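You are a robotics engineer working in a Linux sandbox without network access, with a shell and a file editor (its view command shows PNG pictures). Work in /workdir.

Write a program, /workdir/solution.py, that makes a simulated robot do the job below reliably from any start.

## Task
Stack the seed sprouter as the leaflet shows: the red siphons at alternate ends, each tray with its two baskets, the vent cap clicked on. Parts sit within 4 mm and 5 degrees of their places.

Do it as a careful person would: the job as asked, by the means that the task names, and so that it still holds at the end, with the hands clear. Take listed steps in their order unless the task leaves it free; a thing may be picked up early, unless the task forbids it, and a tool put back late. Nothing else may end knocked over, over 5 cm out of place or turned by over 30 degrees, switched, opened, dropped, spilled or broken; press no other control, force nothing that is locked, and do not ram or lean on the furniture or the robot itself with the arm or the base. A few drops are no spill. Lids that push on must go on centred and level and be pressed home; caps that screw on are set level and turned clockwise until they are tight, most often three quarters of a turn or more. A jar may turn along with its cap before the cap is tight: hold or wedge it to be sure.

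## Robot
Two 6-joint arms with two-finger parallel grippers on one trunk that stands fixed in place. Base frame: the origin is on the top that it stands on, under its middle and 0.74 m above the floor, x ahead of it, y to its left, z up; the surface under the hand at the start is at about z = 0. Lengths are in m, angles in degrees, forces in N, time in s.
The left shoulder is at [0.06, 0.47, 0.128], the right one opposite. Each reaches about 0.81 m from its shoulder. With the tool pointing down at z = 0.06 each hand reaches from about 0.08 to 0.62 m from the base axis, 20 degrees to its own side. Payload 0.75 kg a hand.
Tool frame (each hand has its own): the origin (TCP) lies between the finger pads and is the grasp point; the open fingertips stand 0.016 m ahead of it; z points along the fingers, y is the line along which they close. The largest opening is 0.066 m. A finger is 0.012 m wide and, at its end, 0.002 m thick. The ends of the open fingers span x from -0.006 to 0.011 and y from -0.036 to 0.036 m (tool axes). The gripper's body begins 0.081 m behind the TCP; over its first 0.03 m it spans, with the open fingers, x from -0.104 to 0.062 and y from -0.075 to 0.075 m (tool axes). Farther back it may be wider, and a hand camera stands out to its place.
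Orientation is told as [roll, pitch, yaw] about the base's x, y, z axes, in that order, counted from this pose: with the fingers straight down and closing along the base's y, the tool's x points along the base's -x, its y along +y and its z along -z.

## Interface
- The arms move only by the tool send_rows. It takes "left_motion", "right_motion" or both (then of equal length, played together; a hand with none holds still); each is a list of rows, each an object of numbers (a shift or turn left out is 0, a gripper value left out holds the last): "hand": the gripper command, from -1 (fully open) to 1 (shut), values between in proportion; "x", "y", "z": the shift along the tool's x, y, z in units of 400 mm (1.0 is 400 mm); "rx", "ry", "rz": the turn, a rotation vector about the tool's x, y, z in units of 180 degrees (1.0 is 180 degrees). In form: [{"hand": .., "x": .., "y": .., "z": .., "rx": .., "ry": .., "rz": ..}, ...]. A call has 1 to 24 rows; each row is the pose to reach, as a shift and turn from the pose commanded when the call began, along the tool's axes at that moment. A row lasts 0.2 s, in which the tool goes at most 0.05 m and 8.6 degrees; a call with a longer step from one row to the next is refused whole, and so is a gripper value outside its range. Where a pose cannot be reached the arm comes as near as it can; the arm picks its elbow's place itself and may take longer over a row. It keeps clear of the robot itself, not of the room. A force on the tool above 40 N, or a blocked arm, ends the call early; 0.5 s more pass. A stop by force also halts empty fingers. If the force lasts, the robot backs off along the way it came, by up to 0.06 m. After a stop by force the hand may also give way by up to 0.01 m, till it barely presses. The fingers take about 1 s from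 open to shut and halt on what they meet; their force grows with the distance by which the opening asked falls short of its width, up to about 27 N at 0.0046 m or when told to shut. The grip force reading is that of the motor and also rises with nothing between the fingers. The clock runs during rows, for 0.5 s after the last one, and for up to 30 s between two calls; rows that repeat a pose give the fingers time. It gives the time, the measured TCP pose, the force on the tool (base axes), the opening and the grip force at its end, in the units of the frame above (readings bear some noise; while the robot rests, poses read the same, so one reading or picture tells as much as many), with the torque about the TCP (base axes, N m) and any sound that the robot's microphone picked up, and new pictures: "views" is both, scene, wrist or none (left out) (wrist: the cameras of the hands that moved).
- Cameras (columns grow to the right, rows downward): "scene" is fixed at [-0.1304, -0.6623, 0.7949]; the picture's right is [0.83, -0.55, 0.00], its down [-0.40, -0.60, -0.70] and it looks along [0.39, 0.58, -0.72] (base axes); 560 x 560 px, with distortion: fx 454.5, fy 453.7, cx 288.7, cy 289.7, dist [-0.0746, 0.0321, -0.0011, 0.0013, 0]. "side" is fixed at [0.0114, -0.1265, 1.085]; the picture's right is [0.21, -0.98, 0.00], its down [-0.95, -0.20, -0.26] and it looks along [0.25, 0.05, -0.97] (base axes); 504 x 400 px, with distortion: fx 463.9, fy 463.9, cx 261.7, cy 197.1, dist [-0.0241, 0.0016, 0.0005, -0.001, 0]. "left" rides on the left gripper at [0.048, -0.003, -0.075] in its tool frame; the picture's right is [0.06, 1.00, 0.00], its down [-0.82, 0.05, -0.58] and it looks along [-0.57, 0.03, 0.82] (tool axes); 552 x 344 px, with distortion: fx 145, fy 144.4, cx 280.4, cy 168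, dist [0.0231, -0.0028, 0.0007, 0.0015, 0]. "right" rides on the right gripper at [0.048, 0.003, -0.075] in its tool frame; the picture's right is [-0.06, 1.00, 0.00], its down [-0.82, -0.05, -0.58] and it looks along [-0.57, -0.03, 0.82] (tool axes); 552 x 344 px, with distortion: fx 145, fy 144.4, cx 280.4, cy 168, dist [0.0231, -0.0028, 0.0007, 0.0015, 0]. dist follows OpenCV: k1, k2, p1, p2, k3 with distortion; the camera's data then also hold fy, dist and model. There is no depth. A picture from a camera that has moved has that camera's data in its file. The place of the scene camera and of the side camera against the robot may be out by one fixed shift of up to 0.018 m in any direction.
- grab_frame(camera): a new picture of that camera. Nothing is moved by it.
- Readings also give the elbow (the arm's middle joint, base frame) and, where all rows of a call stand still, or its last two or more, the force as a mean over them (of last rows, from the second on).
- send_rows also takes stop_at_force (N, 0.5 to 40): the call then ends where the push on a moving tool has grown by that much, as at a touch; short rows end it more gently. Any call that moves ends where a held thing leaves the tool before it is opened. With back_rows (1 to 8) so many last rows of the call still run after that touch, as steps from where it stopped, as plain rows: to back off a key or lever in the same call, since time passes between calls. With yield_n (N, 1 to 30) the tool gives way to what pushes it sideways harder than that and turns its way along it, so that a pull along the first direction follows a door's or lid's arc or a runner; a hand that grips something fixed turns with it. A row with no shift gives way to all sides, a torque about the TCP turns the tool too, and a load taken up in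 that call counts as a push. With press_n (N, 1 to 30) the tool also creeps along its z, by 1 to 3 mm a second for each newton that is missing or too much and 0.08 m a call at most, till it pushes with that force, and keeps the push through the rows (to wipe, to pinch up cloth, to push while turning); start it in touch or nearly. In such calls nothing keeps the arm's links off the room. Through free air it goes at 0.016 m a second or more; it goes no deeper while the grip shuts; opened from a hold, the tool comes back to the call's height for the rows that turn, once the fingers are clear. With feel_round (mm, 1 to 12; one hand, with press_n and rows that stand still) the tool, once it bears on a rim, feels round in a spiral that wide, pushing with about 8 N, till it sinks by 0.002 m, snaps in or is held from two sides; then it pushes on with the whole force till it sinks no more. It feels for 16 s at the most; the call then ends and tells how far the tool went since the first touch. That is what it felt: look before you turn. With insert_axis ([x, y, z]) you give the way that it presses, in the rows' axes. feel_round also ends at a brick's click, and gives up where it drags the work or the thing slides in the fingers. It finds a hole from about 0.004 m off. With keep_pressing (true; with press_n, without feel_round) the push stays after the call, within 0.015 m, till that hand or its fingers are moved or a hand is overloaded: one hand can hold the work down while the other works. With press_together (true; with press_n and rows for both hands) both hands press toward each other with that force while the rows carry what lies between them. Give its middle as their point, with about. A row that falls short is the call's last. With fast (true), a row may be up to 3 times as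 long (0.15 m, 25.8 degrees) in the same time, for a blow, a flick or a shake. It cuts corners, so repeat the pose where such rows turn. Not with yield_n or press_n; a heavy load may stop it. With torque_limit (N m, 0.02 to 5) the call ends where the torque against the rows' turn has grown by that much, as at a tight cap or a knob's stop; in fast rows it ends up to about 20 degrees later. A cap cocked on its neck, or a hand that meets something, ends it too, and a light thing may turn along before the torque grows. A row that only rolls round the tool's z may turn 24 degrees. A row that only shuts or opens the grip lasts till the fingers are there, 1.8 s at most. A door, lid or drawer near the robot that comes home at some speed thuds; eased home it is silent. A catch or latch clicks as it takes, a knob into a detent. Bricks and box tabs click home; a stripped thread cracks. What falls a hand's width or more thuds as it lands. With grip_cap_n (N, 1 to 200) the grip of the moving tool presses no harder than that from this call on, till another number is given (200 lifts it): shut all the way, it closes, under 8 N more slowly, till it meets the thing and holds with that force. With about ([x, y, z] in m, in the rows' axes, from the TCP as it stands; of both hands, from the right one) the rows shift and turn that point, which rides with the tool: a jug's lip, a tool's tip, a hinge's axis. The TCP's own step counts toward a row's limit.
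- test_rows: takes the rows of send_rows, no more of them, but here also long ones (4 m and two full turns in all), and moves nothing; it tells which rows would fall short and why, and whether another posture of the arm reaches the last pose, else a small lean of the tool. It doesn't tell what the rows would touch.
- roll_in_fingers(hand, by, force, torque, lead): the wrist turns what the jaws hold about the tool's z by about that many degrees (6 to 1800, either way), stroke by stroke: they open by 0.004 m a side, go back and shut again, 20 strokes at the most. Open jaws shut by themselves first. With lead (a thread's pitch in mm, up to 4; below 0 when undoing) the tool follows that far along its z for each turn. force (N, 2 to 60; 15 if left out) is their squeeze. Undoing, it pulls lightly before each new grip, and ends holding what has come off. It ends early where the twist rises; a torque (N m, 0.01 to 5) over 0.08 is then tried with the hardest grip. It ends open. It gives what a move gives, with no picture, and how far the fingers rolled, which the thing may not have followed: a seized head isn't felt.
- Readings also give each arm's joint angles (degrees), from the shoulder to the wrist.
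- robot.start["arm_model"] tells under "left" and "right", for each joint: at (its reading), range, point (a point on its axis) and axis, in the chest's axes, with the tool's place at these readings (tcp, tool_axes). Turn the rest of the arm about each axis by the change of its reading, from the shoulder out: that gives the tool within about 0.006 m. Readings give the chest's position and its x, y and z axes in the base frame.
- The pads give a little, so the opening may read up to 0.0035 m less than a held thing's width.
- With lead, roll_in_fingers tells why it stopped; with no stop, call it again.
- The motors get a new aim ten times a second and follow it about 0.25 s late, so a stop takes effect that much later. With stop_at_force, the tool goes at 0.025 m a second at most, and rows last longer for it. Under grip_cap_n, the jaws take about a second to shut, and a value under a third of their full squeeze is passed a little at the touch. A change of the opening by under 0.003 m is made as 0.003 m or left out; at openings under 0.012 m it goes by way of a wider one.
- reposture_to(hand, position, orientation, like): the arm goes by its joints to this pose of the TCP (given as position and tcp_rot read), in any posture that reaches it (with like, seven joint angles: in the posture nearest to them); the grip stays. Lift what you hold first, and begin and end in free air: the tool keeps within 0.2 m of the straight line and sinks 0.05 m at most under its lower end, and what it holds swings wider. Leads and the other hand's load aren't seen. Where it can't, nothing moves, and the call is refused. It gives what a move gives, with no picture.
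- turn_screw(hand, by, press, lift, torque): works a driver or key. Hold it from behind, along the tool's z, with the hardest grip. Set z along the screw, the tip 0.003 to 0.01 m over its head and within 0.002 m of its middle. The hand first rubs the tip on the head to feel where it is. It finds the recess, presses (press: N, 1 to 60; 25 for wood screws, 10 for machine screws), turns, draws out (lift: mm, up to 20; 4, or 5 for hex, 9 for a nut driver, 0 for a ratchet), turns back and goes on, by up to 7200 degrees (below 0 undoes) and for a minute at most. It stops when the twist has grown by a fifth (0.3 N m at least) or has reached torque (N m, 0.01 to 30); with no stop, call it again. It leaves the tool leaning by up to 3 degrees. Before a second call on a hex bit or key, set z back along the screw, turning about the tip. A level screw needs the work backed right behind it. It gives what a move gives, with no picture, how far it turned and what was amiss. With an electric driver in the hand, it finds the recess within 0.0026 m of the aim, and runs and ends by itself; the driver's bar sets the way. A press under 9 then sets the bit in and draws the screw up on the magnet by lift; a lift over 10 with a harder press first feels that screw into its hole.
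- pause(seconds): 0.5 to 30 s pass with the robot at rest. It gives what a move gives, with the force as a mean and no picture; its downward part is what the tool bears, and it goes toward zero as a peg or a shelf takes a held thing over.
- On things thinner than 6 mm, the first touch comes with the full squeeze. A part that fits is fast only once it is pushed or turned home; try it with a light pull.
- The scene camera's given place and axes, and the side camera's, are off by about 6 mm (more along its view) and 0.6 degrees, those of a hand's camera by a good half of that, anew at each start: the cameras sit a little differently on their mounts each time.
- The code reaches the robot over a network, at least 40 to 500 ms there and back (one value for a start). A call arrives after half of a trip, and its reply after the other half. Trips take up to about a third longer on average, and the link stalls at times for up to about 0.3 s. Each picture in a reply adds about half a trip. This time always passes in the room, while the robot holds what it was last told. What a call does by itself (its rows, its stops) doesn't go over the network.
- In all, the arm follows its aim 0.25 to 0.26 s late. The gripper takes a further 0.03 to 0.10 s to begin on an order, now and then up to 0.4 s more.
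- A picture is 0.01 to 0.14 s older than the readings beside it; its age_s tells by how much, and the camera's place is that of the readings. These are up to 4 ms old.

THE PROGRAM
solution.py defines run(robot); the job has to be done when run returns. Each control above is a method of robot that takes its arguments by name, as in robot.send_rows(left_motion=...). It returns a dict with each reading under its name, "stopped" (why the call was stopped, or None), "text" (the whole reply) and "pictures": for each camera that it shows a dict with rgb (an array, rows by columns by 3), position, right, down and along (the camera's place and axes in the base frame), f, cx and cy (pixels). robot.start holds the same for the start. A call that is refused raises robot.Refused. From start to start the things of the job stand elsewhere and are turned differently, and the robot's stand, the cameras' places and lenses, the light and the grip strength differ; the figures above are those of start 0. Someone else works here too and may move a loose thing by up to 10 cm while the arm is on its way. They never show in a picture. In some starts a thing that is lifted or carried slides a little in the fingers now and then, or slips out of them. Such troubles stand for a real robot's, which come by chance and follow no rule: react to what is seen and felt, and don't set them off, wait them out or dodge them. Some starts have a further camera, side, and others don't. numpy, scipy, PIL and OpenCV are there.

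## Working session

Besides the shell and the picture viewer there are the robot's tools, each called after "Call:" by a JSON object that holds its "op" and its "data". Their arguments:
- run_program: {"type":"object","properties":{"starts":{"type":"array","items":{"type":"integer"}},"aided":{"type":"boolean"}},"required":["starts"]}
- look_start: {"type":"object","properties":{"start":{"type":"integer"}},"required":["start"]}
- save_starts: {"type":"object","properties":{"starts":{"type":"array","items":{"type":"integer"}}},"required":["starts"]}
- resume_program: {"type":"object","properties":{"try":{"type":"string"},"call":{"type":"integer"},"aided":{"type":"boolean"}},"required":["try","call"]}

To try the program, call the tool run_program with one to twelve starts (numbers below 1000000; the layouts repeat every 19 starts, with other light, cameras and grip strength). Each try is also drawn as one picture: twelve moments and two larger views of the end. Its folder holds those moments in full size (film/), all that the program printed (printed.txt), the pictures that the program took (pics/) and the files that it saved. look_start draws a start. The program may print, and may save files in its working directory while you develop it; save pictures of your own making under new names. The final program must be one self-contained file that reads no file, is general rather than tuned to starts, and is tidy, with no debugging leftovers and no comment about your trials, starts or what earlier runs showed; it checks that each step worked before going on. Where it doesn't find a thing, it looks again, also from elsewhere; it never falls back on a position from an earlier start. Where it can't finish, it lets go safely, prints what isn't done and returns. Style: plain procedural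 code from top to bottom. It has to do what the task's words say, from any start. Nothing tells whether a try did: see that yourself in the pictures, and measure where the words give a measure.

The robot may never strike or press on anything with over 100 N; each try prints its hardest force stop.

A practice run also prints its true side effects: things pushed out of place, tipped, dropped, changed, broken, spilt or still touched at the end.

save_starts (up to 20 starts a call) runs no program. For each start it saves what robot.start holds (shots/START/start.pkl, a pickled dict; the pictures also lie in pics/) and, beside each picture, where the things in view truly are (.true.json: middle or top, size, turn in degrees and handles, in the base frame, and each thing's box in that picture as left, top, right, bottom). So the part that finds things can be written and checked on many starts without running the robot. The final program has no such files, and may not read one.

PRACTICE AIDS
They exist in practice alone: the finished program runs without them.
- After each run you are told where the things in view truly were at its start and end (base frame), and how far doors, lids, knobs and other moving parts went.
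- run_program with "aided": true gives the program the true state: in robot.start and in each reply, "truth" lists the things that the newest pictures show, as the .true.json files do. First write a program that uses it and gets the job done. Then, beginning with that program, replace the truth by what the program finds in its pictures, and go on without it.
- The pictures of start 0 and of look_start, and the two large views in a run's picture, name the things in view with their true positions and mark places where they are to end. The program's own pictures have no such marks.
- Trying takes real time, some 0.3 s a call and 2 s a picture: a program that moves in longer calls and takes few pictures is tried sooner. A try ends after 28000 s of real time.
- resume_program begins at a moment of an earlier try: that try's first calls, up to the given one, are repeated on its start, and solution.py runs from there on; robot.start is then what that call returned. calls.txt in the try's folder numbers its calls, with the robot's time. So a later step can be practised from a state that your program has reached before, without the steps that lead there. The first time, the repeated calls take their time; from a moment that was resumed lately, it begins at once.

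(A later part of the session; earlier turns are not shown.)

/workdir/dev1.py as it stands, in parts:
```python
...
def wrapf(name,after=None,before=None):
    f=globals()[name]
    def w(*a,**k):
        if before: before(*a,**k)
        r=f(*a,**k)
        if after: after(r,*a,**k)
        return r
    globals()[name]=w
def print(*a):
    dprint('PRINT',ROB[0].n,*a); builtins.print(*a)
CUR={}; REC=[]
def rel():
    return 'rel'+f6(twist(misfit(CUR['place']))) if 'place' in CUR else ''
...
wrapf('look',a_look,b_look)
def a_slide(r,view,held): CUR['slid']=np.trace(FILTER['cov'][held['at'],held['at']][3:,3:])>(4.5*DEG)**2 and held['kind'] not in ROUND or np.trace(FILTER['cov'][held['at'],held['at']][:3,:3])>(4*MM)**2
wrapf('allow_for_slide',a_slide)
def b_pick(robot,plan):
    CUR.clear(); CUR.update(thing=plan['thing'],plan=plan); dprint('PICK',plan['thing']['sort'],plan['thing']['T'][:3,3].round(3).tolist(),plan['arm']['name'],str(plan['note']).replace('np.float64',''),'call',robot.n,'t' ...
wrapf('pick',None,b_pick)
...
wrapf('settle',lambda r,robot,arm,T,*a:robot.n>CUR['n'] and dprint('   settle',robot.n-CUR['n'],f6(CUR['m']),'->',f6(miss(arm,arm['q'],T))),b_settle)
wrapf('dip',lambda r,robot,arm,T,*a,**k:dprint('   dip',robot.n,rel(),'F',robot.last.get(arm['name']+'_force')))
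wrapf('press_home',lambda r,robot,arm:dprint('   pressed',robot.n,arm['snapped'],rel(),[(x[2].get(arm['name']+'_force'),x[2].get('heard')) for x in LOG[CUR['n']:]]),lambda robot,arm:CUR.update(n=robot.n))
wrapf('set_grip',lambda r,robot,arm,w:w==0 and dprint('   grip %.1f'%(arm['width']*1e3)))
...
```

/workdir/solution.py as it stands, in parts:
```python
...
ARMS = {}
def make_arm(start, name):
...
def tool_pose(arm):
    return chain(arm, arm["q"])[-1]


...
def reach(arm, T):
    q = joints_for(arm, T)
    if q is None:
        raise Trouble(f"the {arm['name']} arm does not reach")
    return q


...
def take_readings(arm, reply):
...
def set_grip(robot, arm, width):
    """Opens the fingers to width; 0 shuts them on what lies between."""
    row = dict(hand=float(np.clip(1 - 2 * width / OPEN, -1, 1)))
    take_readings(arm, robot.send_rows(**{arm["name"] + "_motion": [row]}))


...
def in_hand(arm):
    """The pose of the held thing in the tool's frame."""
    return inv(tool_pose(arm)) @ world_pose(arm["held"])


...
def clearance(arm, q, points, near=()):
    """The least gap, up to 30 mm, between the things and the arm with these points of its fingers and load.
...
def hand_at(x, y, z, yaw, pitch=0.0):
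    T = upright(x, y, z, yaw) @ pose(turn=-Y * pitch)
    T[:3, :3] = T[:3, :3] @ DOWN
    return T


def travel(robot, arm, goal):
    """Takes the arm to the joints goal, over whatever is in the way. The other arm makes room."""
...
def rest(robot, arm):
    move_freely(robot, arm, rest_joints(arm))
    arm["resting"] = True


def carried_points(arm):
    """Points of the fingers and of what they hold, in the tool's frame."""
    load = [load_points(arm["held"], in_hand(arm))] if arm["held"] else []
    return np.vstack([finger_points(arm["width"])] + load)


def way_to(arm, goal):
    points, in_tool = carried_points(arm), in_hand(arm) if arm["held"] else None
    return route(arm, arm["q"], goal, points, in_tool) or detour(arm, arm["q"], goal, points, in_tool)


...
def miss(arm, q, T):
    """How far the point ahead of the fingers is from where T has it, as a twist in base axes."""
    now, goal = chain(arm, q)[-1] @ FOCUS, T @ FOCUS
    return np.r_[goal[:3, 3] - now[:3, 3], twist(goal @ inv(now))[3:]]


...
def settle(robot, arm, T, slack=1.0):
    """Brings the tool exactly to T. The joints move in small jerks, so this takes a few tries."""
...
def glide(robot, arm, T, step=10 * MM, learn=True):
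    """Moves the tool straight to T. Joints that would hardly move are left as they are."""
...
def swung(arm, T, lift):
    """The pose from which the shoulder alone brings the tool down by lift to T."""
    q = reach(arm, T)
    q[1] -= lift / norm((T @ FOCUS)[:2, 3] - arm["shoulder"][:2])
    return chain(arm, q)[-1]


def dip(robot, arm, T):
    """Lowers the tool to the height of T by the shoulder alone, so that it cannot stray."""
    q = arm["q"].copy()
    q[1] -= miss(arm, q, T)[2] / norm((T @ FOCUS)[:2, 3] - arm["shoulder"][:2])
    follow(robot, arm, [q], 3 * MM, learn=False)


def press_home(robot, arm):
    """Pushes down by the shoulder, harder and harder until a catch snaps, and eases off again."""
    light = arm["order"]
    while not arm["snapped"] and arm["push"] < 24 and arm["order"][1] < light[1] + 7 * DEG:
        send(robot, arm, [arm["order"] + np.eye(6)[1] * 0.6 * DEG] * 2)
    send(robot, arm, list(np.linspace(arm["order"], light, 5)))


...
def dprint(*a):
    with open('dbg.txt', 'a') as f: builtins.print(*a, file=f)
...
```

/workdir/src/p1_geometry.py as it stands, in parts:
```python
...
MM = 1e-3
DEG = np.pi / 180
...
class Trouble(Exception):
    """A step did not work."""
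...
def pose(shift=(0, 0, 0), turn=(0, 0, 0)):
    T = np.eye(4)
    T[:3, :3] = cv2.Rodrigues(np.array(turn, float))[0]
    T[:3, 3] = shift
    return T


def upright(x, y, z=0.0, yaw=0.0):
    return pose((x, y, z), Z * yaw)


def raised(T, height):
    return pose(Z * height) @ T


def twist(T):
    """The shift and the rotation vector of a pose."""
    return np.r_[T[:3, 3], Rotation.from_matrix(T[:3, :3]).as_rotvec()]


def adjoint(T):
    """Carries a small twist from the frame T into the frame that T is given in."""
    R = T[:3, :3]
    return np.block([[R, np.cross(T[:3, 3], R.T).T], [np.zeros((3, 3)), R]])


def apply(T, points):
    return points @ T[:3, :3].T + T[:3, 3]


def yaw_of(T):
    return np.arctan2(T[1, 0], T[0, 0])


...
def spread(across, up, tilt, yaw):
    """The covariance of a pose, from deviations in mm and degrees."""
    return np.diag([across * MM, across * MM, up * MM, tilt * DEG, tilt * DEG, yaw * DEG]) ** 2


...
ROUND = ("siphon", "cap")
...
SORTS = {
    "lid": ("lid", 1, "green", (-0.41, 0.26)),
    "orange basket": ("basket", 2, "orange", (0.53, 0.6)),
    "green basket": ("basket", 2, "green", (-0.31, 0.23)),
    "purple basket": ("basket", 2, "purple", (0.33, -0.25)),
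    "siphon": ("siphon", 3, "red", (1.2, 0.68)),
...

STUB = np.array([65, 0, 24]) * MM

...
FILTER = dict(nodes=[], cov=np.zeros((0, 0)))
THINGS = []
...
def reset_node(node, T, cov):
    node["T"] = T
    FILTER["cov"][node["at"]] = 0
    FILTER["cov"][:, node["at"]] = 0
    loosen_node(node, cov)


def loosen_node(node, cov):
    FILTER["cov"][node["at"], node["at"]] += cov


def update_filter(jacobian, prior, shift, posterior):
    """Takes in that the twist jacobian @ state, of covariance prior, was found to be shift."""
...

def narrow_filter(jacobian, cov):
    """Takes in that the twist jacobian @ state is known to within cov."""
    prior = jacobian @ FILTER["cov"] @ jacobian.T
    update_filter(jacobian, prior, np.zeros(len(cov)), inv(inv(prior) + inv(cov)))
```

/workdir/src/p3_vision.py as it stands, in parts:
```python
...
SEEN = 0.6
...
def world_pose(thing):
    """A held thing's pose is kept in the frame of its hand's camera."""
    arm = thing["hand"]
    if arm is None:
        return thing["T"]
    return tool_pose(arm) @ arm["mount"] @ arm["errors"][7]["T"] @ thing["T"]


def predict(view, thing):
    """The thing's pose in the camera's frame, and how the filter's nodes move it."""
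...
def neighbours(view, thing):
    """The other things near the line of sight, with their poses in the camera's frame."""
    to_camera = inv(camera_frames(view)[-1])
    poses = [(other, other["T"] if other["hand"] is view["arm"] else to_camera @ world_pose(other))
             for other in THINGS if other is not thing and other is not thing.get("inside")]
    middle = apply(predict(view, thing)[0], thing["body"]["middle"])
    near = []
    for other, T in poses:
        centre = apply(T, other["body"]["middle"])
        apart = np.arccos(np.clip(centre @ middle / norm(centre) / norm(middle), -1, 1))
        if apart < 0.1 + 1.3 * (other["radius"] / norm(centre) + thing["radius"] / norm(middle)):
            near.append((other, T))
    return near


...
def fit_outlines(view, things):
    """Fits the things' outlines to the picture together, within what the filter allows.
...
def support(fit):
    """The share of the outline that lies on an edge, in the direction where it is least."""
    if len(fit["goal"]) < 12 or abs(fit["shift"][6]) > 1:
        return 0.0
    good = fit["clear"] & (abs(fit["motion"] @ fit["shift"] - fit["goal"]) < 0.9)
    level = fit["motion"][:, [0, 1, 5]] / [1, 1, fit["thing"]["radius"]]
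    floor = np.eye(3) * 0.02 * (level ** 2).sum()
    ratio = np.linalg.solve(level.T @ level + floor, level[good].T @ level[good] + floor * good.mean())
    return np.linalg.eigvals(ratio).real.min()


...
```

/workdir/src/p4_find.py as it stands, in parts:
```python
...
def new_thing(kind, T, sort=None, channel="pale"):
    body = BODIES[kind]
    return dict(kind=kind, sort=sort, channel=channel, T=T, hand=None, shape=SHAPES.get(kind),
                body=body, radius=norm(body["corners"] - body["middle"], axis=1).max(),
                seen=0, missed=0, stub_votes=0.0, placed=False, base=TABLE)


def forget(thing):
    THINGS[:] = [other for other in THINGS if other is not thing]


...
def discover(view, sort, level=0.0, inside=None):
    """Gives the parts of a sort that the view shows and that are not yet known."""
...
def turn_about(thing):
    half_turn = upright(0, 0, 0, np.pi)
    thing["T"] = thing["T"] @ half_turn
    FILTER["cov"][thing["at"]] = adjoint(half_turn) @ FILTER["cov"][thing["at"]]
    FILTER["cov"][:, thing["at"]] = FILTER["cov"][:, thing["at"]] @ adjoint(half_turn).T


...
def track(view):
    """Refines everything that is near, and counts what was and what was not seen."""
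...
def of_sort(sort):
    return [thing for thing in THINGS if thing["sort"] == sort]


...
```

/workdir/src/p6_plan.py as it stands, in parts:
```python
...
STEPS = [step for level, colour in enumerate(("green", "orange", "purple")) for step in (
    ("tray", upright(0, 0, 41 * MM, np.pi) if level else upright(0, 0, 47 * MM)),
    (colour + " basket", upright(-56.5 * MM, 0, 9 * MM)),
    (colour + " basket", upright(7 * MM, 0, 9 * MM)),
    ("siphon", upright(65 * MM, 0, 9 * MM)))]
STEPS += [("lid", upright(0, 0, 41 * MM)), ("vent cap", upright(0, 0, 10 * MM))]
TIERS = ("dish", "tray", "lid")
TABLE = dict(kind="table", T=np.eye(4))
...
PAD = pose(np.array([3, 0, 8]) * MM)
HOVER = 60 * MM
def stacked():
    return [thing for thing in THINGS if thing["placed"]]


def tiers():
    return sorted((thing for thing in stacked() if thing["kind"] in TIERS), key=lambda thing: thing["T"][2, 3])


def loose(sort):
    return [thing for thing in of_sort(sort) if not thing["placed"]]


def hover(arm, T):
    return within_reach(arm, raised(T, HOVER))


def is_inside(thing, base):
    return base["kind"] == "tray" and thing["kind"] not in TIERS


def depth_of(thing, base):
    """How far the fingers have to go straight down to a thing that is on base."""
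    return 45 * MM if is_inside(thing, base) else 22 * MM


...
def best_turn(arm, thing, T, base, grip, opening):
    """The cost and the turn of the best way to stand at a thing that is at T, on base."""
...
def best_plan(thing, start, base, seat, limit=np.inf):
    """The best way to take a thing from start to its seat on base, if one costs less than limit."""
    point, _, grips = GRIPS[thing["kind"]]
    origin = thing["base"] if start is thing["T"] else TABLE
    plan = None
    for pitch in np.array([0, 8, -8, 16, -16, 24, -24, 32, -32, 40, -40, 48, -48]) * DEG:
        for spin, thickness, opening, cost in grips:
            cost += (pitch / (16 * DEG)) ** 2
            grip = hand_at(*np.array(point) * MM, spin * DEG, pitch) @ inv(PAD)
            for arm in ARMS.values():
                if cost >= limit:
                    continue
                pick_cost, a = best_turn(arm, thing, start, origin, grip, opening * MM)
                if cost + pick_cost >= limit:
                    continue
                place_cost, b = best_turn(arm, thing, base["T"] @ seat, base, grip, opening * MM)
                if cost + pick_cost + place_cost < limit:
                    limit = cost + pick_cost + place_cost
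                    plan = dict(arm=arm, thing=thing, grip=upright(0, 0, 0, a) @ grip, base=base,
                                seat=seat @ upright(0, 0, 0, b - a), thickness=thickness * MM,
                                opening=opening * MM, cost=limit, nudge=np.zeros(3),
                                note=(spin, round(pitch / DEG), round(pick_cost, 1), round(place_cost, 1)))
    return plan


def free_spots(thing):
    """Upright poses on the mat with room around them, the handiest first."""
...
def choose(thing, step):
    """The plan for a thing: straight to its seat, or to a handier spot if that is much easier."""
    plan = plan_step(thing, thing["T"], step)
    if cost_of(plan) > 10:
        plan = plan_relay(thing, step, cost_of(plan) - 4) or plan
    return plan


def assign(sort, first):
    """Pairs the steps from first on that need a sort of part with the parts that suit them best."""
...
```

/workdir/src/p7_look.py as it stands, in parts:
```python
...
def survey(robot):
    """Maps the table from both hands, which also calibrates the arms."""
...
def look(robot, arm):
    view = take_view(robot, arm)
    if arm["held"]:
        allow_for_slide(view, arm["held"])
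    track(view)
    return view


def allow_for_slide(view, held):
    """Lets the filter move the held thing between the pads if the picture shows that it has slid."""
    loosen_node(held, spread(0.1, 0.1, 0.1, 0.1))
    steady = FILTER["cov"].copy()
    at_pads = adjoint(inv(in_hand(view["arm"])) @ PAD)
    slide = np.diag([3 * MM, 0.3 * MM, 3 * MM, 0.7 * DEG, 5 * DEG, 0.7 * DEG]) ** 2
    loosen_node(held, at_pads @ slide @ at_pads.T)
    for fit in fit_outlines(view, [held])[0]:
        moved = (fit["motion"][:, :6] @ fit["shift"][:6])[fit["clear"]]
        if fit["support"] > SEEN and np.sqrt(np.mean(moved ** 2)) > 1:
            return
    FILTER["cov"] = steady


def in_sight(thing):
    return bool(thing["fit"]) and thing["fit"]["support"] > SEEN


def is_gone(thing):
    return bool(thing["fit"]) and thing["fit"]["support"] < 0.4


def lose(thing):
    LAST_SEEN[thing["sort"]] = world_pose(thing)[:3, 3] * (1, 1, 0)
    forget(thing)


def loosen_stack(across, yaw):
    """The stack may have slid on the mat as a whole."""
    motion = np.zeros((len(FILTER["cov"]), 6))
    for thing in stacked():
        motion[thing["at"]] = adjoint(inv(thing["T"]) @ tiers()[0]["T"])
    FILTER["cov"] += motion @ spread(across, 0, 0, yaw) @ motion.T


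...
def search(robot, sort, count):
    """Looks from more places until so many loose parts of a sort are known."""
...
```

```bash
cd /workdir && python - <<'EOF'
import re
def sub(f,a,b,n=1):
    s=open(f).read(); assert s.count(a)>=1,(f,a); assert n==0 or s.count(a)==n,(f,a,s.count(a)); open(f,'w').write(s.replace(a,b))
sub('src/p1_geometry.py','STUB = np.array([65, 0, 24]) * MM','STUB = np.array([63.5, 0, 27]) * MM')
sub('src/p1_geometry.py','''def narrow_filter(jacobian, cov):
    """Takes in that the twist jacobian @ state is known to within cov."""
    prior = jacobian @ FILTER["cov"] @ jacobian.T
    update_filter(jacobian, prior, np.zeros(len(cov)), inv(inv(prior) + inv(cov)))
''','''def narrow_filter(jacobian, cov, shift=0.0):
    """Takes in that the twist jacobian @ state is shift, to within cov."""
    prior = jacobian @ FILTER["cov"] @ jacobian.T
    posterior = inv(inv(prior) + inv(cov))
    update_filter(jacobian, prior, (posterior @ inv(cov) * shift).sum(1), posterior)
''')
sub('src/p3_vision.py','abs(fit["shift"][6]) > 1:','abs(fit["shift"][6]) > 1.6:')
sub('src/p4_find.py','placed=False, base=TABLE)','placed=False, base=TABLE, inside=None, tried=[])')
sub('src/p3_vision.py','thing.get("inside")','thing["inside"]')
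sub('src/p6_plan.py','upright(65 * MM, 0, 9 * MM)','upright(STUB[0], 0, 9 * MM)')
sub('src/p6_plan.py','''            cost += (pitch / (16 * DEG)) ** 2
            grip = hand_at(*np.array(point) * MM, spin * DEG, pitch) @ inv(PAD)
            for arm in ARMS.values():
                if cost >= limit:
''','''            grip = hand_at(*np.array(point) * MM, spin * DEG, pitch) @ inv(PAD)
            for arm in ARMS.values():
                key = (arm["name"], spin, pitch)
                cost = grip_cost + (pitch / (16 * DEG)) ** 2
                cost += sum(4 * (key[0] == old[0]) + 4 * (key == old) for old in thing["tried"])
                if cost >= limit:
''')
sub('src/p6_plan.py','for spin, thickness, opening, cost in grips:','for spin, thickness, opening, grip_cost in grips:')
sub('src/p6_plan.py','''cost=limit, nudge=np.zeros(3),
                                note=(spin, round(pitch / DEG), round(pick_cost, 1), round(place_cost, 1)))''','''cost=limit, key=key, nudge=np.zeros(3))''')
s=open('src/p7_look.py').read()
a=s.index('def allow_for_slide'); b=s.index('def in_sight')
s=s[:a]+'''def allow_for_slide(view, held):
    """Lets the filter move the held thing between the pads if the picture shows that it has slid."""
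    loosen_node(held, spread(0.1, 0.1, 0.1, 0.1))
    steady = FILTER["cov"].copy()
    loosen_grip(view["arm"], 3, 5)
    for fit in fit_outlines(view, [held])[0]:
        moved = (fit["motion"][:, :6] @ fit["shift"][:6])[fit["clear"]]
        if fit["support"] > SEEN and np.sqrt(np.mean(moved ** 2)) > 1.3:
            return
    FILTER["cov"] = steady


def loosen_grip(arm, slide, swing):
    """The held thing may have slid along the pads and swung between them, by so many mm and degrees."""
    at_pads = adjoint(inv(in_hand(arm)) @ PAD)
    play = np.r_[np.array([0.6, 0.1, 1]) * slide * MM, np.array([0.15, 1, 0.15]) * swing * DEG]
    loosen_node(arm["held"], at_pads @ np.diag(play ** 2) @ at_pads.T)


'''+s[b:]
open('src/p7_look.py','w').write(s)
EOF
cat > src/p8_task.py <<'EOF'
# ---------------------------------------------------------------- taking and setting down

# How far a thing is over its seat when it first meets the part that takes it.
MOUTH = {"tray": 6 * MM, "lid": 6 * MM, "basket": 37 * MM, "siphon": 18 * MM, "cap": 19 * MM}
# Where a round thing is tried when it is caught at the mouth: ahead and to the left of the hand, in mm.
NUDGES = ((2, 0), (-2, 0), (0, 1.5), (0, -1.5), (0, 0))


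def confirm(robot, arm, thing):
    """Looks whether a thing is still where it is thought to be."""
    before = thing["T"]
    loosen_node(thing, spread(1.5, 0, 0, 1.5))
    view = look(robot, arm)
    if is_gone(thing):
        lose(thing)
        if discover(view, thing["sort"]):
            track(view)
        raise Trouble(f"the {thing['sort']} is not where it was")
    if before[:3, 0] @ thing["T"][:3, 0] < 0:
        raise Trouble(f"the {thing['sort']} lies the other way round")


def is_holding(arm):
    return -4 * MM < arm["width"] - arm["plan"]["thickness"] < 2 * MM


def rise(robot, arm):
    glide(robot, arm, raised(tool_pose(arm), HOVER), 15 * MM)


def pick(robot, plan):
    arm, thing, grip = plan["arm"], plan["thing"], plan["grip"]
    depth = depth_of(thing, thing["base"])
    arm["plan"] = plan
    thing["tried"].append(plan["key"])
    set_grip(robot, arm, plan["opening"])
    travel(robot, arm, reach(arm, hover(arm, thing["T"] @ grip)))
    confirm(robot, arm, thing)
    glide(robot, arm, raised(thing["T"] @ grip, depth))
    confirm(robot, arm, thing)
    settle(robot, arm, raised(thing["T"] @ grip, depth), 2.5)
    glide(robot, arm, thing["T"] @ grip)
    settle(robot, arm, thing["T"] @ grip, 1.5)
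    set_grip(robot, arm, 0)
    if not is_holding(arm):
        raise Trouble(f"the fingers did not close on the {thing['sort']}")
    # While it still stands, its height tells how far it is from the camera.
    loosen_node(thing, spread(1.2, 0.1, 0.4, 1.5))
    reset_node(thing, predict(look(robot, arm), thing)[0], spread(0.4, 0.3, 0.3, 0.4))
    thing["hand"], arm["held"] = arm, thing
    rise(robot, arm)
    thing.update(base=TABLE, inside=None)
    loosen_grip(arm, 0.3, 0.5)
    look(robot, arm)
    if not is_holding(arm):
        raise Trouble(f"the {thing['sort']} has slipped")


def target(plan, lift):
    """The tool pose at which the held thing is by lift over its seat."""
    seat = plan["base"]["T"] @ plan["seat"] @ pose(plan["nudge"])
    return raised(seat @ inv(in_hand(plan["arm"])), lift)


def misfit(plan):
    """The pose of a thing in the frame of its seat."""
    return inv(plan["base"]["T"] @ plan["seat"]) @ world_pose(plan["thing"])


def is_seated(plan):
    T, kind = misfit(plan), plan["thing"]["kind"]
    corners = plan["thing"]["body"]["corners"] * (1, 1, 0)
    high = apply(T, corners)[:, 2].max()
    return high < (3.5 if kind in TIERS else 5.5) * MM and norm(T[:2, 3]) < 4 * MM


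def lower(robot, plan, mouth):
    """Brings the held thing to the mouth of its seat, and down in short steps while it follows."""
    arm, is_cap = plan["arm"], plan["thing"]["kind"] == "cap" and plan["base"] is not TABLE
    glide(robot, arm, target(plan, mouth + 6 * MM))
    look(robot, arm)
    settle(robot, arm, swung(arm, target(plan, mouth - 1 * MM), 7 * MM))
    lift = max(mouth - 7 * MM, -4 * MM) if mouth > 10 * MM else -4 * MM
    dip(robot, arm, target(plan, lift))
    if is_cap and misfit(plan)[2, 3] < lift + 3.5 * MM:
        glide(robot, arm, swung(arm, target(plan, 0), 5 * MM), 5 * MM)
        dip(robot, arm, target(plan, -3 * MM))
        press_home(robot, arm)
    while not is_cap and lift > -3 * MM and misfit(plan)[2, 3] < lift + 3.5 * MM:
        lift = max(lift - 8 * MM, -3 * MM)
        glide(robot, arm, target(plan, lift), 5 * MM, learn=False)
    look(robot, arm)


def seat(robot, plan):
    """Lowers the held thing until it is home. If it is caught, it is tried a little to one side."""
    arm, thing = plan["arm"], plan["thing"]
    mouth = MOUTH[thing["kind"]]
    for ahead, left in NUDGES:
        arm["snapped"] = False
        lower(robot, plan, mouth)
        if arm["snapped"] if thing["kind"] == "cap" else is_seated(plan):
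            return
        lean = misfit(plan)[:3, 2] * (1, 1, 0)
        if thing["kind"] in ROUND or norm(lean) < 1.5 * DEG:
            heading = yaw_of(inv(in_hand(arm))) + np.pi
            plan["nudge"] = apply(upright(0, 0, 0, heading), np.array([ahead, left, 0]) * MM)
        else:
            plan["nudge"] += lean / norm(lean) * 1.2 * MM
        glide(robot, arm, raised(tool_pose(arm), mouth + 10 * MM - misfit(plan)[2, 3]))
        loosen_grip(arm, 0.5, 2)
        loosen_stack(1, 0.6)
        look(robot, arm)
    raise Trouble(f"the {thing['sort']} does not go home")


def confirm_stack(robot, arm, base):
    for doubt in (0.7, 5):
        loosen_stack(doubt, doubt / 2)
        look(robot, arm)
        if not is_gone(base):
            return
    if base["kind"] == "dish":
        lose(base)
    raise Trouble("the stack is not where it was")


def inspect(robot, plan):
    """Looks whether a thing that was let go is in its seat. A tier then stands level on the one below."""
    thing, base = plan["thing"], plan["base"]
    thing["placed"] = True
    loosen_stack(1, 0.6)
    look(robot, plan["arm"])
    if not in_sight(thing):
        loosen_node(thing, spread(3, 3, 3, 3))
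        look(robot, plan["arm"])
    thing["placed"] = thing["kind"] == "cap" or is_seated(plan) and not is_gone(thing)
    if thing["placed"] and thing["kind"] in TIERS:
        jacobian = np.zeros((6, len(FILTER["cov"])))
        jacobian[:, thing["at"]] = np.eye(6)
        jacobian[:, base["at"]] = -adjoint(inv(thing["T"]) @ base["T"])
        narrow_filter(jacobian, spread(0.8, 0.2, 0.1, 0.6), -twist(misfit(plan)))
        for covered in [other for other in THINGS if other["inside"] is base]:
            forget(covered)


def place(robot, plan):
    arm, thing, base = plan["arm"], plan["thing"], plan["base"]
    aside = pose(-X * 30 * MM * (thing["kind"] in TIERS and base is not TABLE))
    travel(robot, arm, reach(arm, hover(arm, target(plan, 0) @ aside)))
    thing["inside"] = base if is_inside(thing, base) else None
    if base is TABLE:
        look(robot, arm)
        lower(robot, plan, 0)
    else:
        confirm_stack(robot, arm, base)
        seat(robot, plan)
    let_go(robot, plan)
    rise(robot, arm)
    arm["plan"] = None
    if base is not TABLE:
        inspect(robot, plan)


def let_go(robot, plan):
    arm, thing, base = plan["arm"], plan["thing"], plan["base"]
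    T = world_pose(thing)
    if base is TABLE:
        reset_node(thing, upright(*T[:2, 3], 0, yaw_of(T)), spread(2, 0.05, 0.02, 2))
    else:
        reset_node(thing, T, spread(1.2, 1.5, 1.2, 1.2))
    thing.update(hand=None, base=base, tried=[])
    arm["held"] = None
    set_grip(robot, arm, plan["thickness"] + 12 * MM)


def park(robot, plan):
    """Sets the held thing down on a free spot."""
    arm, thing = plan["arm"], plan["thing"]
    for spot in free_spots(thing):
        cost, turn = best_turn(arm, thing, spot, TABLE, inv(in_hand(arm)), plan["opening"])
        spot = spot @ upright(0, 0, 0, turn)
        if cost < 3 and way_to(arm, reach(arm, hover(arm, spot @ inv(in_hand(arm))))):
            place(robot, dict(plan, base=TABLE, seat=spot, nudge=np.zeros(3)))
            return
    raise Trouble(f"there is no room for the {thing['sort']}")


def recover(robot):
    """After a trouble: lifts the hand clear, and sets down what it still holds."""
    for arm in ARMS.values():
        plan = arm["plan"]
        if plan is None:
            continue
        take_readings(arm, robot.pause(seconds=1))
        if arm["held"] and not is_holding(arm):
            lose(arm["held"])
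            arm["held"] = None
        if not arm["held"]:
            set_grip(robot, arm, plan["opening"])
        if clearance(arm, arm["q"], carried_points(arm)) < 15 * MM:
            rise(robot, arm)
        if arm["held"]:
            find_dish(robot)
            park(robot, plan)
        arm["plan"] = None


# ---------------------------------------------------------------- the job

def find_dish(robot):
    if tiers():
        return
    search(robot, "dish", 1)
    if not of_sort("dish"):
        raise Trouble("the dish is not to be seen")
    dish = of_sort("dish")[0]
    dish["placed"] = True
    if dish["T"][1, 0] > 0:
        turn_about(dish)


def clear_the_way(robot):
    """Moves those parts aside that would be hard to get at once the stack has grown."""
    for sort in SORTS:
        for step, thing in assign(sort, 0):
            plan = choose(thing, step)
            if plan and plan["base"] is TABLE:
                try:
                    recover(robot)
                    pick(robot, plan)
                    place(robot, plan)
                except (Trouble, robot.Refused) as trouble:
                    print(f"{trouble}; going on")


def do_step(robot, step):
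    sort = STEPS[step][0]
    recover(robot)
    search(robot, sort, 1)
    if not loose(sort):
        raise Trouble(f"no {sort} is to be seen")
    astray = [thing for thing in loose(sort) if thing["base"] is not TABLE]
    thing = astray[0] if astray else assign(sort, step)[0][1]
    plan = choose(thing, step)
    if plan is None:
        lose(thing)
        raise Trouble(f"there is no way to the {sort}")
    pick(robot, plan)
    place(robot, plan)
    return thing["placed"]


def stack_up(robot):
    """Gives the steps that are not done."""
    for step in range(len(STEPS)):
        for _ in range(10):
            try:
                if do_step(robot, step):
                    break
            except (Trouble, robot.Refused) as trouble:
                print(f"{trouble}; trying again")
        else:
            return STEPS[step:]
    return []


def run(robot):
    for name in ("left", "right"):
        ARMS[name] = make_arm(robot.start, name)
    left_over = STEPS
    try:
        survey(robot)
        find_dish(robot)
        for sort in SORTS:
            search(robot, sort, SORTS[sort][1] - (sort == "dish"))
        clear_the_way(robot)
        left_over = stack_up(robot)
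    except (Trouble, robot.Refused) as trouble:
        print(trouble)
    for _ in range(3):
        try:
            recover(robot)
            for arm in ARMS.values():
                rest(robot, arm)
            break
        except (Trouble, robot.Refused) as trouble:
            print(trouble)
    print("Not stacked: " + ", ".join(sort for sort, _ in left_over) if left_over else "The sprouter is stacked.")
EOF
sed -i 's/^def seat(robot, plan):/def insert(robot, plan):/; s/^        seat(robot, plan)$/        insert(robot, plan)/' src/p8_task.py
python - <<'EOF'
s=open('/workdir/dev1.py').read()
s=s.replace("str(plan['note']).replace('np.float64','')","plan['key'][1],round(plan['key'][2]/DEG),'cost %.1f'%plan['cost']")
s=s.replace("def a_slide(r,view,held): CUR['slid']=np.trace(FILTER['cov'][held['at'],held['at']][3:,3:])>(4.5*DEG)**2 and held['kind'] not in ROUND or np.trace(FILTER['cov'][held['at'],held['at']][:3,:3])>(4*MM)**2",
"def a_slide(r,view,held): CUR['slid']=np.trace(FILTER['cov'][held['at'],held['at']][:3,:3])>(3.2*MM)**2")
s=s.replace("wrapf('press_home'","wrapf('glide',lambda r,robot,arm,T,*a,**k:k.get('learn') is False and dprint('   step',robot.n,rel(),'lag %.1f'%(-miss(arm,arm['q'],T)[2]*1e3),'F',robot.last.get(arm['name']+'_force')))\nwrapf('press_home'")
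s=s.replace("dprint('   dip',robot.n,rel(),","dprint('   dip',robot.n,rel(),'lag %.1f'%(-miss(arm,arm['q'],T)[2]*1e3),")
open('/workdir/dev1.py','w').write(s)
EOF
./build.sh dev1.py; cp solution.py tmp/sol015.py
```

```text
(no output)
```

Call:
{"op": "run_program", "data": {"starts": [0,5,17,1], "aided": true}}

```text
start 0: the program ran to its end; ended at 974 s after 560 calls; force stops 0; side effects: none; picture: runs/015_start0/film.png
truly, at the start (base frame, m): sprouter dish middle [0.23, -0.02, 0.026], turned -90.0 degrees; sprouter tray middle [0.09, 0.227, 0.023], turned 34.0 degrees; siphon cap middle [0.133, 0.076, 0.015], turned -96.0 degrees; green seed basket middle [0.446, 0.252, 0.015], turned 113.0 degrees; green seed basket middle [0.44, 0.113, 0.015], turned -90.0 degrees; sprouter tray middle [0.07, -0.303, 0.023], turned 175.0 degrees; siphon cap middle [0.126, 0.028, 0.015], turned 156.0 degrees; orange seed basket middle [0.373, 0.011, 0.015], turned -99.0 degrees; orange seed basket middle [0.393, -0.085, 0.015], turned -122.0 degrees; sprouter tray middle [0.293, 0.247, 0.023], turned -90.0 degrees; siphon cap middle [0.126, -0.032, 0.015], turned 75.0 degrees; purple seed basket middle [0.353, -0.195, 0.015], turned 6.0 degrees; purple seed basket middle [0.361, -0.308, 0.015], turned -1.0 degrees; sprouter lid middle [0.244, -0.275, 0.014], turned -83.0 degrees; vent cap middle [0.093, -0.136, 0.011], turned 72.0 degrees; sprouter leaflet middle [0.554, -0.29, 0.133], turned -90.0 degrees
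truly, at the end (base frame, m): sprouter dish middle [0.23, -0.02, 0.026], turned -90.0 degrees; sprouter tray middle [0.23, -0.018, 0.152], turned -90.0 degrees; siphon cap middle [0.23, -0.081, 0.153], turned -125.0 degrees; green seed basket middle [0.231, 0.037, 0.071], turned -90.0 degrees; green seed basket middle [0.231, -0.028, 0.071], turned -90.0 degrees; sprouter tray middle [0.231, -0.018, 0.111], turned 90.0 degrees; siphon cap middle [0.231, 0.046, 0.112], turned -102.0 degrees; orange seed basket middle [0.231, -0.011, 0.112], turned 90.0 degrees; orange seed basket middle [0.231, -0.073, 0.112], turned -90.0 degrees; sprouter tray middle [0.231, -0.019, 0.07], turned -90.0 degrees; siphon cap middle [0.231, -0.082, 0.071], turned 162.0 degrees; purple seed basket middle [0.229, -0.024, 0.153], turned 90.0 degrees; purple seed basket middle [0.23, 0.04, 0.153], turned 90.0 degrees; sprouter lid middle [0.23, -0.017, 0.184], turned 90.0 degrees; vent cap middle [0.23, -0.017, 0.191], turned 165.0 degrees; sprouter leaflet middle [0.554, -0.29, 0.133], turned -90.0 degrees
the purple basket is not where it was; trying again
The sprouter is stacked.

start 5: the program ran to its end; ended at 1115 s after 593 calls; force stops 0; side effects: none; picture: runs/015_start5/film.png
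truly, at the start (base frame, m): sprouter dish middle [0.328, -0.026, 0.026], turned -88.0 degrees; sprouter tray middle [0.17, 0.255, 0.023], turned -148.0 degrees; siphon cap middle [0.177, -0.011, 0.015], turned 52.0 degrees; green seed basket middle [0.372, 0.366, 0.015], turned 32.0 degrees; green seed basket middle [0.594, 0.156, 0.015], turned -94.0 degrees; sprouter tray middle [0.153, -0.246, 0.023], turned -121.0 degrees; siphon cap middle [0.124, -0.044, 0.015], turned 143.0 degrees; orange seed basket middle [0.587, 0.006, 0.015], turned 167.0 degrees; orange seed basket middle [0.494, -0.07, 0.015], turned 177.0 degrees; sprouter tray middle [0.378, 0.187, 0.023], turned -94.0 degrees; siphon cap middle [0.239, 0.046, 0.015], turned -90.0 degrees; purple seed basket middle [0.457, -0.195, 0.015], turned -174.0 degrees; purple seed basket middle [0.445, -0.322, 0.015], turned -127.0 degrees; sprouter lid middle [0.311, -0.272, 0.014], turned -93.0 degrees; vent cap middle [0.231, -0.113, 0.011], turned -8.0 degrees; sprouter leaflet middle [0.654, -0.299, 0.133], turned -90.0 degrees
truly, at the end (base frame, m): sprouter dish middle [0.328, -0.026, 0.026], turned -88.0 degrees; sprouter tray middle [0.328, -0.028, 0.152], turned -88.0 degrees; siphon cap middle [0.326, 0.036, 0.112], turned 97.0 degrees; green seed basket middle [0.328, 0.03, 0.071], turned 92.0 degrees; green seed basket middle [0.33, -0.033, 0.071], turned -88.0 degrees; sprouter tray middle [0.328, -0.027, 0.111], turned 92.0 degrees; siphon cap middle [0.33, -0.092, 0.153], turned -140.0 degrees; orange seed basket middle [0.328, -0.021, 0.112], turned 92.0 degrees; orange seed basket middle [0.33, -0.082, 0.112], turned -88.0 degrees; sprouter tray middle [0.328, -0.027, 0.07],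 turned -88.0 degrees; siphon cap middle [0.33, -0.09, 0.071], turned 32.0 degrees; purple seed basket middle [0.328, 0.028, 0.153], turned 91.0 degrees; purple seed basket middle [0.328, -0.037, 0.153], turned -88.0 degrees; sprouter lid middle [0.329, -0.028, 0.184], turned 92.0 degrees; vent cap middle [0.329, -0.028, 0.191], turned 82.0 degrees
the siphon is not where it was; trying again
the lid does not go home; trying again
The sprouter is stacked.

start 17: the program ran to its end; ended at 1088 s after 732 calls; force stops 0; side effects: none; picture: runs/015_start17/film.png
truly, at the start (base frame, m): sprouter dish middle [0.282, 0.023, 0.026], turned -85.0 degrees; sprouter tray middle [0.139, 0.251, 0.023], turned -31.0 degrees; siphon cap middle [0.118, 0.095, 0.015], turned -129.0 degrees; green seed basket middle [0.55, 0.312, 0.015], turned 59.0 degrees; green seed basket middle [0.533, 0.153, 0.015], turned -105.0 degrees; sprouter tray middle [0.13, -0.206, 0.023], turned -147.0 degrees; siphon cap middle [0.092, -0.084, 0.015], turned 131.0 degrees; orange seed basket middle [0.424, 0.117, 0.015], turned 10.0 degrees; orange seed basket middle [0.425, -0.012, 0.015], turned -23.0 degrees; sprouter tray middle [0.33, 0.291, 0.023], turned -88.0 degrees; siphon cap middle [0.162, 0.099, 0.015], turned -104.0 degrees; purple seed basket middle [0.451, -0.148, 0.015], turned 8.0 degrees; purple seed basket middle [0.415, -0.378, 0.015], turned 151.0 degrees; sprouter lid middle [0.306, -0.204, 0.014], turned -100.0 degrees; vent cap middle [0.098, -0.032, 0.011], turned 145.0 degrees; sprouter leaflet middle [0.604, -0.24, 0.133], turned -90.0 degrees
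truly, at the end (base frame, m): sprouter dish middle [0.282, 0.023, 0.026], turned -85.0 degrees; sprouter tray middle [0.284, 0.021, 0.152], turned -85.0 degrees; siphon cap middle [0.279, 0.085, 0.112], turned 101.0 degrees; green seed basket middle [0.279, 0.078, 0.071], turned -85.0 degrees; green seed basket middle [0.283, 0.015, 0.071], turned -85.0 degrees; sprouter tray middle [0.284, 0.021, 0.111], turned 95.0 degrees; siphon cap middle [0.29, -0.042, 0.153], turned -63.0 degrees; orange seed basket middle [0.285, 0.027, 0.112], turned 95.0 degrees; orange seed basket middle [0.29, -0.036, 0.112], turned 95.0 degrees; sprouter tray middle [0.283, 0.022, 0.07], turned -85.0 degrees; siphon cap middle [0.289, -0.042, 0.071], turned 168.0 degrees; purple seed basket middle [0.28, 0.077, 0.153], turned 95.0 degrees; purple seed basket middle [0.284, 0.013, 0.153], turned 95.0 degrees; sprouter lid middle [0.285, 0.02, 0.184], turned -85.0 degrees; vent cap middle [0.285, 0.02, 0.191], turned -164.0 degrees; sprouter leaflet middle [0.604, -0.24, 0.133], turned -90.0 degrees
the lid is not where it was; trying again
the lid is not where it was; trying again
the lid does not go home; trying again
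The sprouter is stacked.

start 1: the program ran to its end; ended at 898 s after 503 calls; force stops 0; side effects: none; picture: runs/015_start1/film.png
truly, at the start (base frame, m): sprouter dish middle [0.287, 0.059, 0.026], turned -86.0 degrees; sprouter tray middle [0.061, 0.228, 0.023], turned 1.0 degrees; siphon cap middle [0.077, 0.055, 0.015], turned -165.0 degrees; green seed basket middle [0.441, 0.353, 0.015], turned 114.0 degrees; green seed basket middle [0.399, 0.193, 0.015], turned -174.0 degrees; sprouter tray middle [0.069, -0.216, 0.023], turned 59.0 degrees; siphon cap middle [0.169, 0.138, 0.015], turned -90.0 degrees; orange seed basket middle [0.532, 0.079, 0.015], turned 38.0 degrees; orange seed basket middle [0.419, -0.008, 0.015], turned 29.0 degrees; sprouter tray middle [0.249, 0.285, 0.023], turned -90.0 degrees; siphon cap middle [0.084, -0.014, 0.015], turned 115.0 degrees; purple seed basket middle [0.444, -0.145, 0.015], turned -33.0 degrees; purple seed basket middle [0.45, -0.283, 0.015], turned -17.0 degrees; sprouter lid middle [0.321, -0.166, 0.014], turned 86.0 degrees; vent cap middle [0.206, -0.101, 0.011], turned 1.0 degrees; sprouter leaflet middle [0.604, -0.24, 0.133], turned -90.0 degrees
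truly, at the end (base frame, m): sprouter dish middle [0.287, 0.058, 0.026], turned -86.0 degrees; sprouter tray middle [0.288, 0.058, 0.07], turned -87.0 degrees; siphon cap middle [0.285, 0.12, 0.112], turned 93.0 degrees; green seed basket middle [0.284, 0.114, 0.071], turned -87.0 degrees; green seed basket middle [0.288, 0.052, 0.071], turned -87.0 degrees; sprouter tray middle [0.289, 0.057, 0.111], turned 93.0 degrees; siphon cap middle [0.291, -0.005, 0.071], turned 177.0 degrees; orange seed basket middle [0.29, 0.063, 0.112], turned -87.0 degrees; orange seed basket middle [0.293, 0.0, 0.112], turned -87.0 degrees; sprouter tray middle [0.289, 0.057, 0.152], turned -87.0 degrees; siphon cap middle [0.293, -0.007, 0.153], turned -139.0 degrees; purple seed basket middle [0.29, 0.051, 0.153], turned -87.0 degrees; purple seed basket middle [0.287, 0.112, 0.153], turned 93.0 degrees; sprouter lid middle [0.29, 0.057, 0.184], turned 93.0 degrees; vent cap middle [0.29, 0.057, 0.191], turned -14.0 degrees
the right arm does not reach; trying again
The sprouter is stacked.
```

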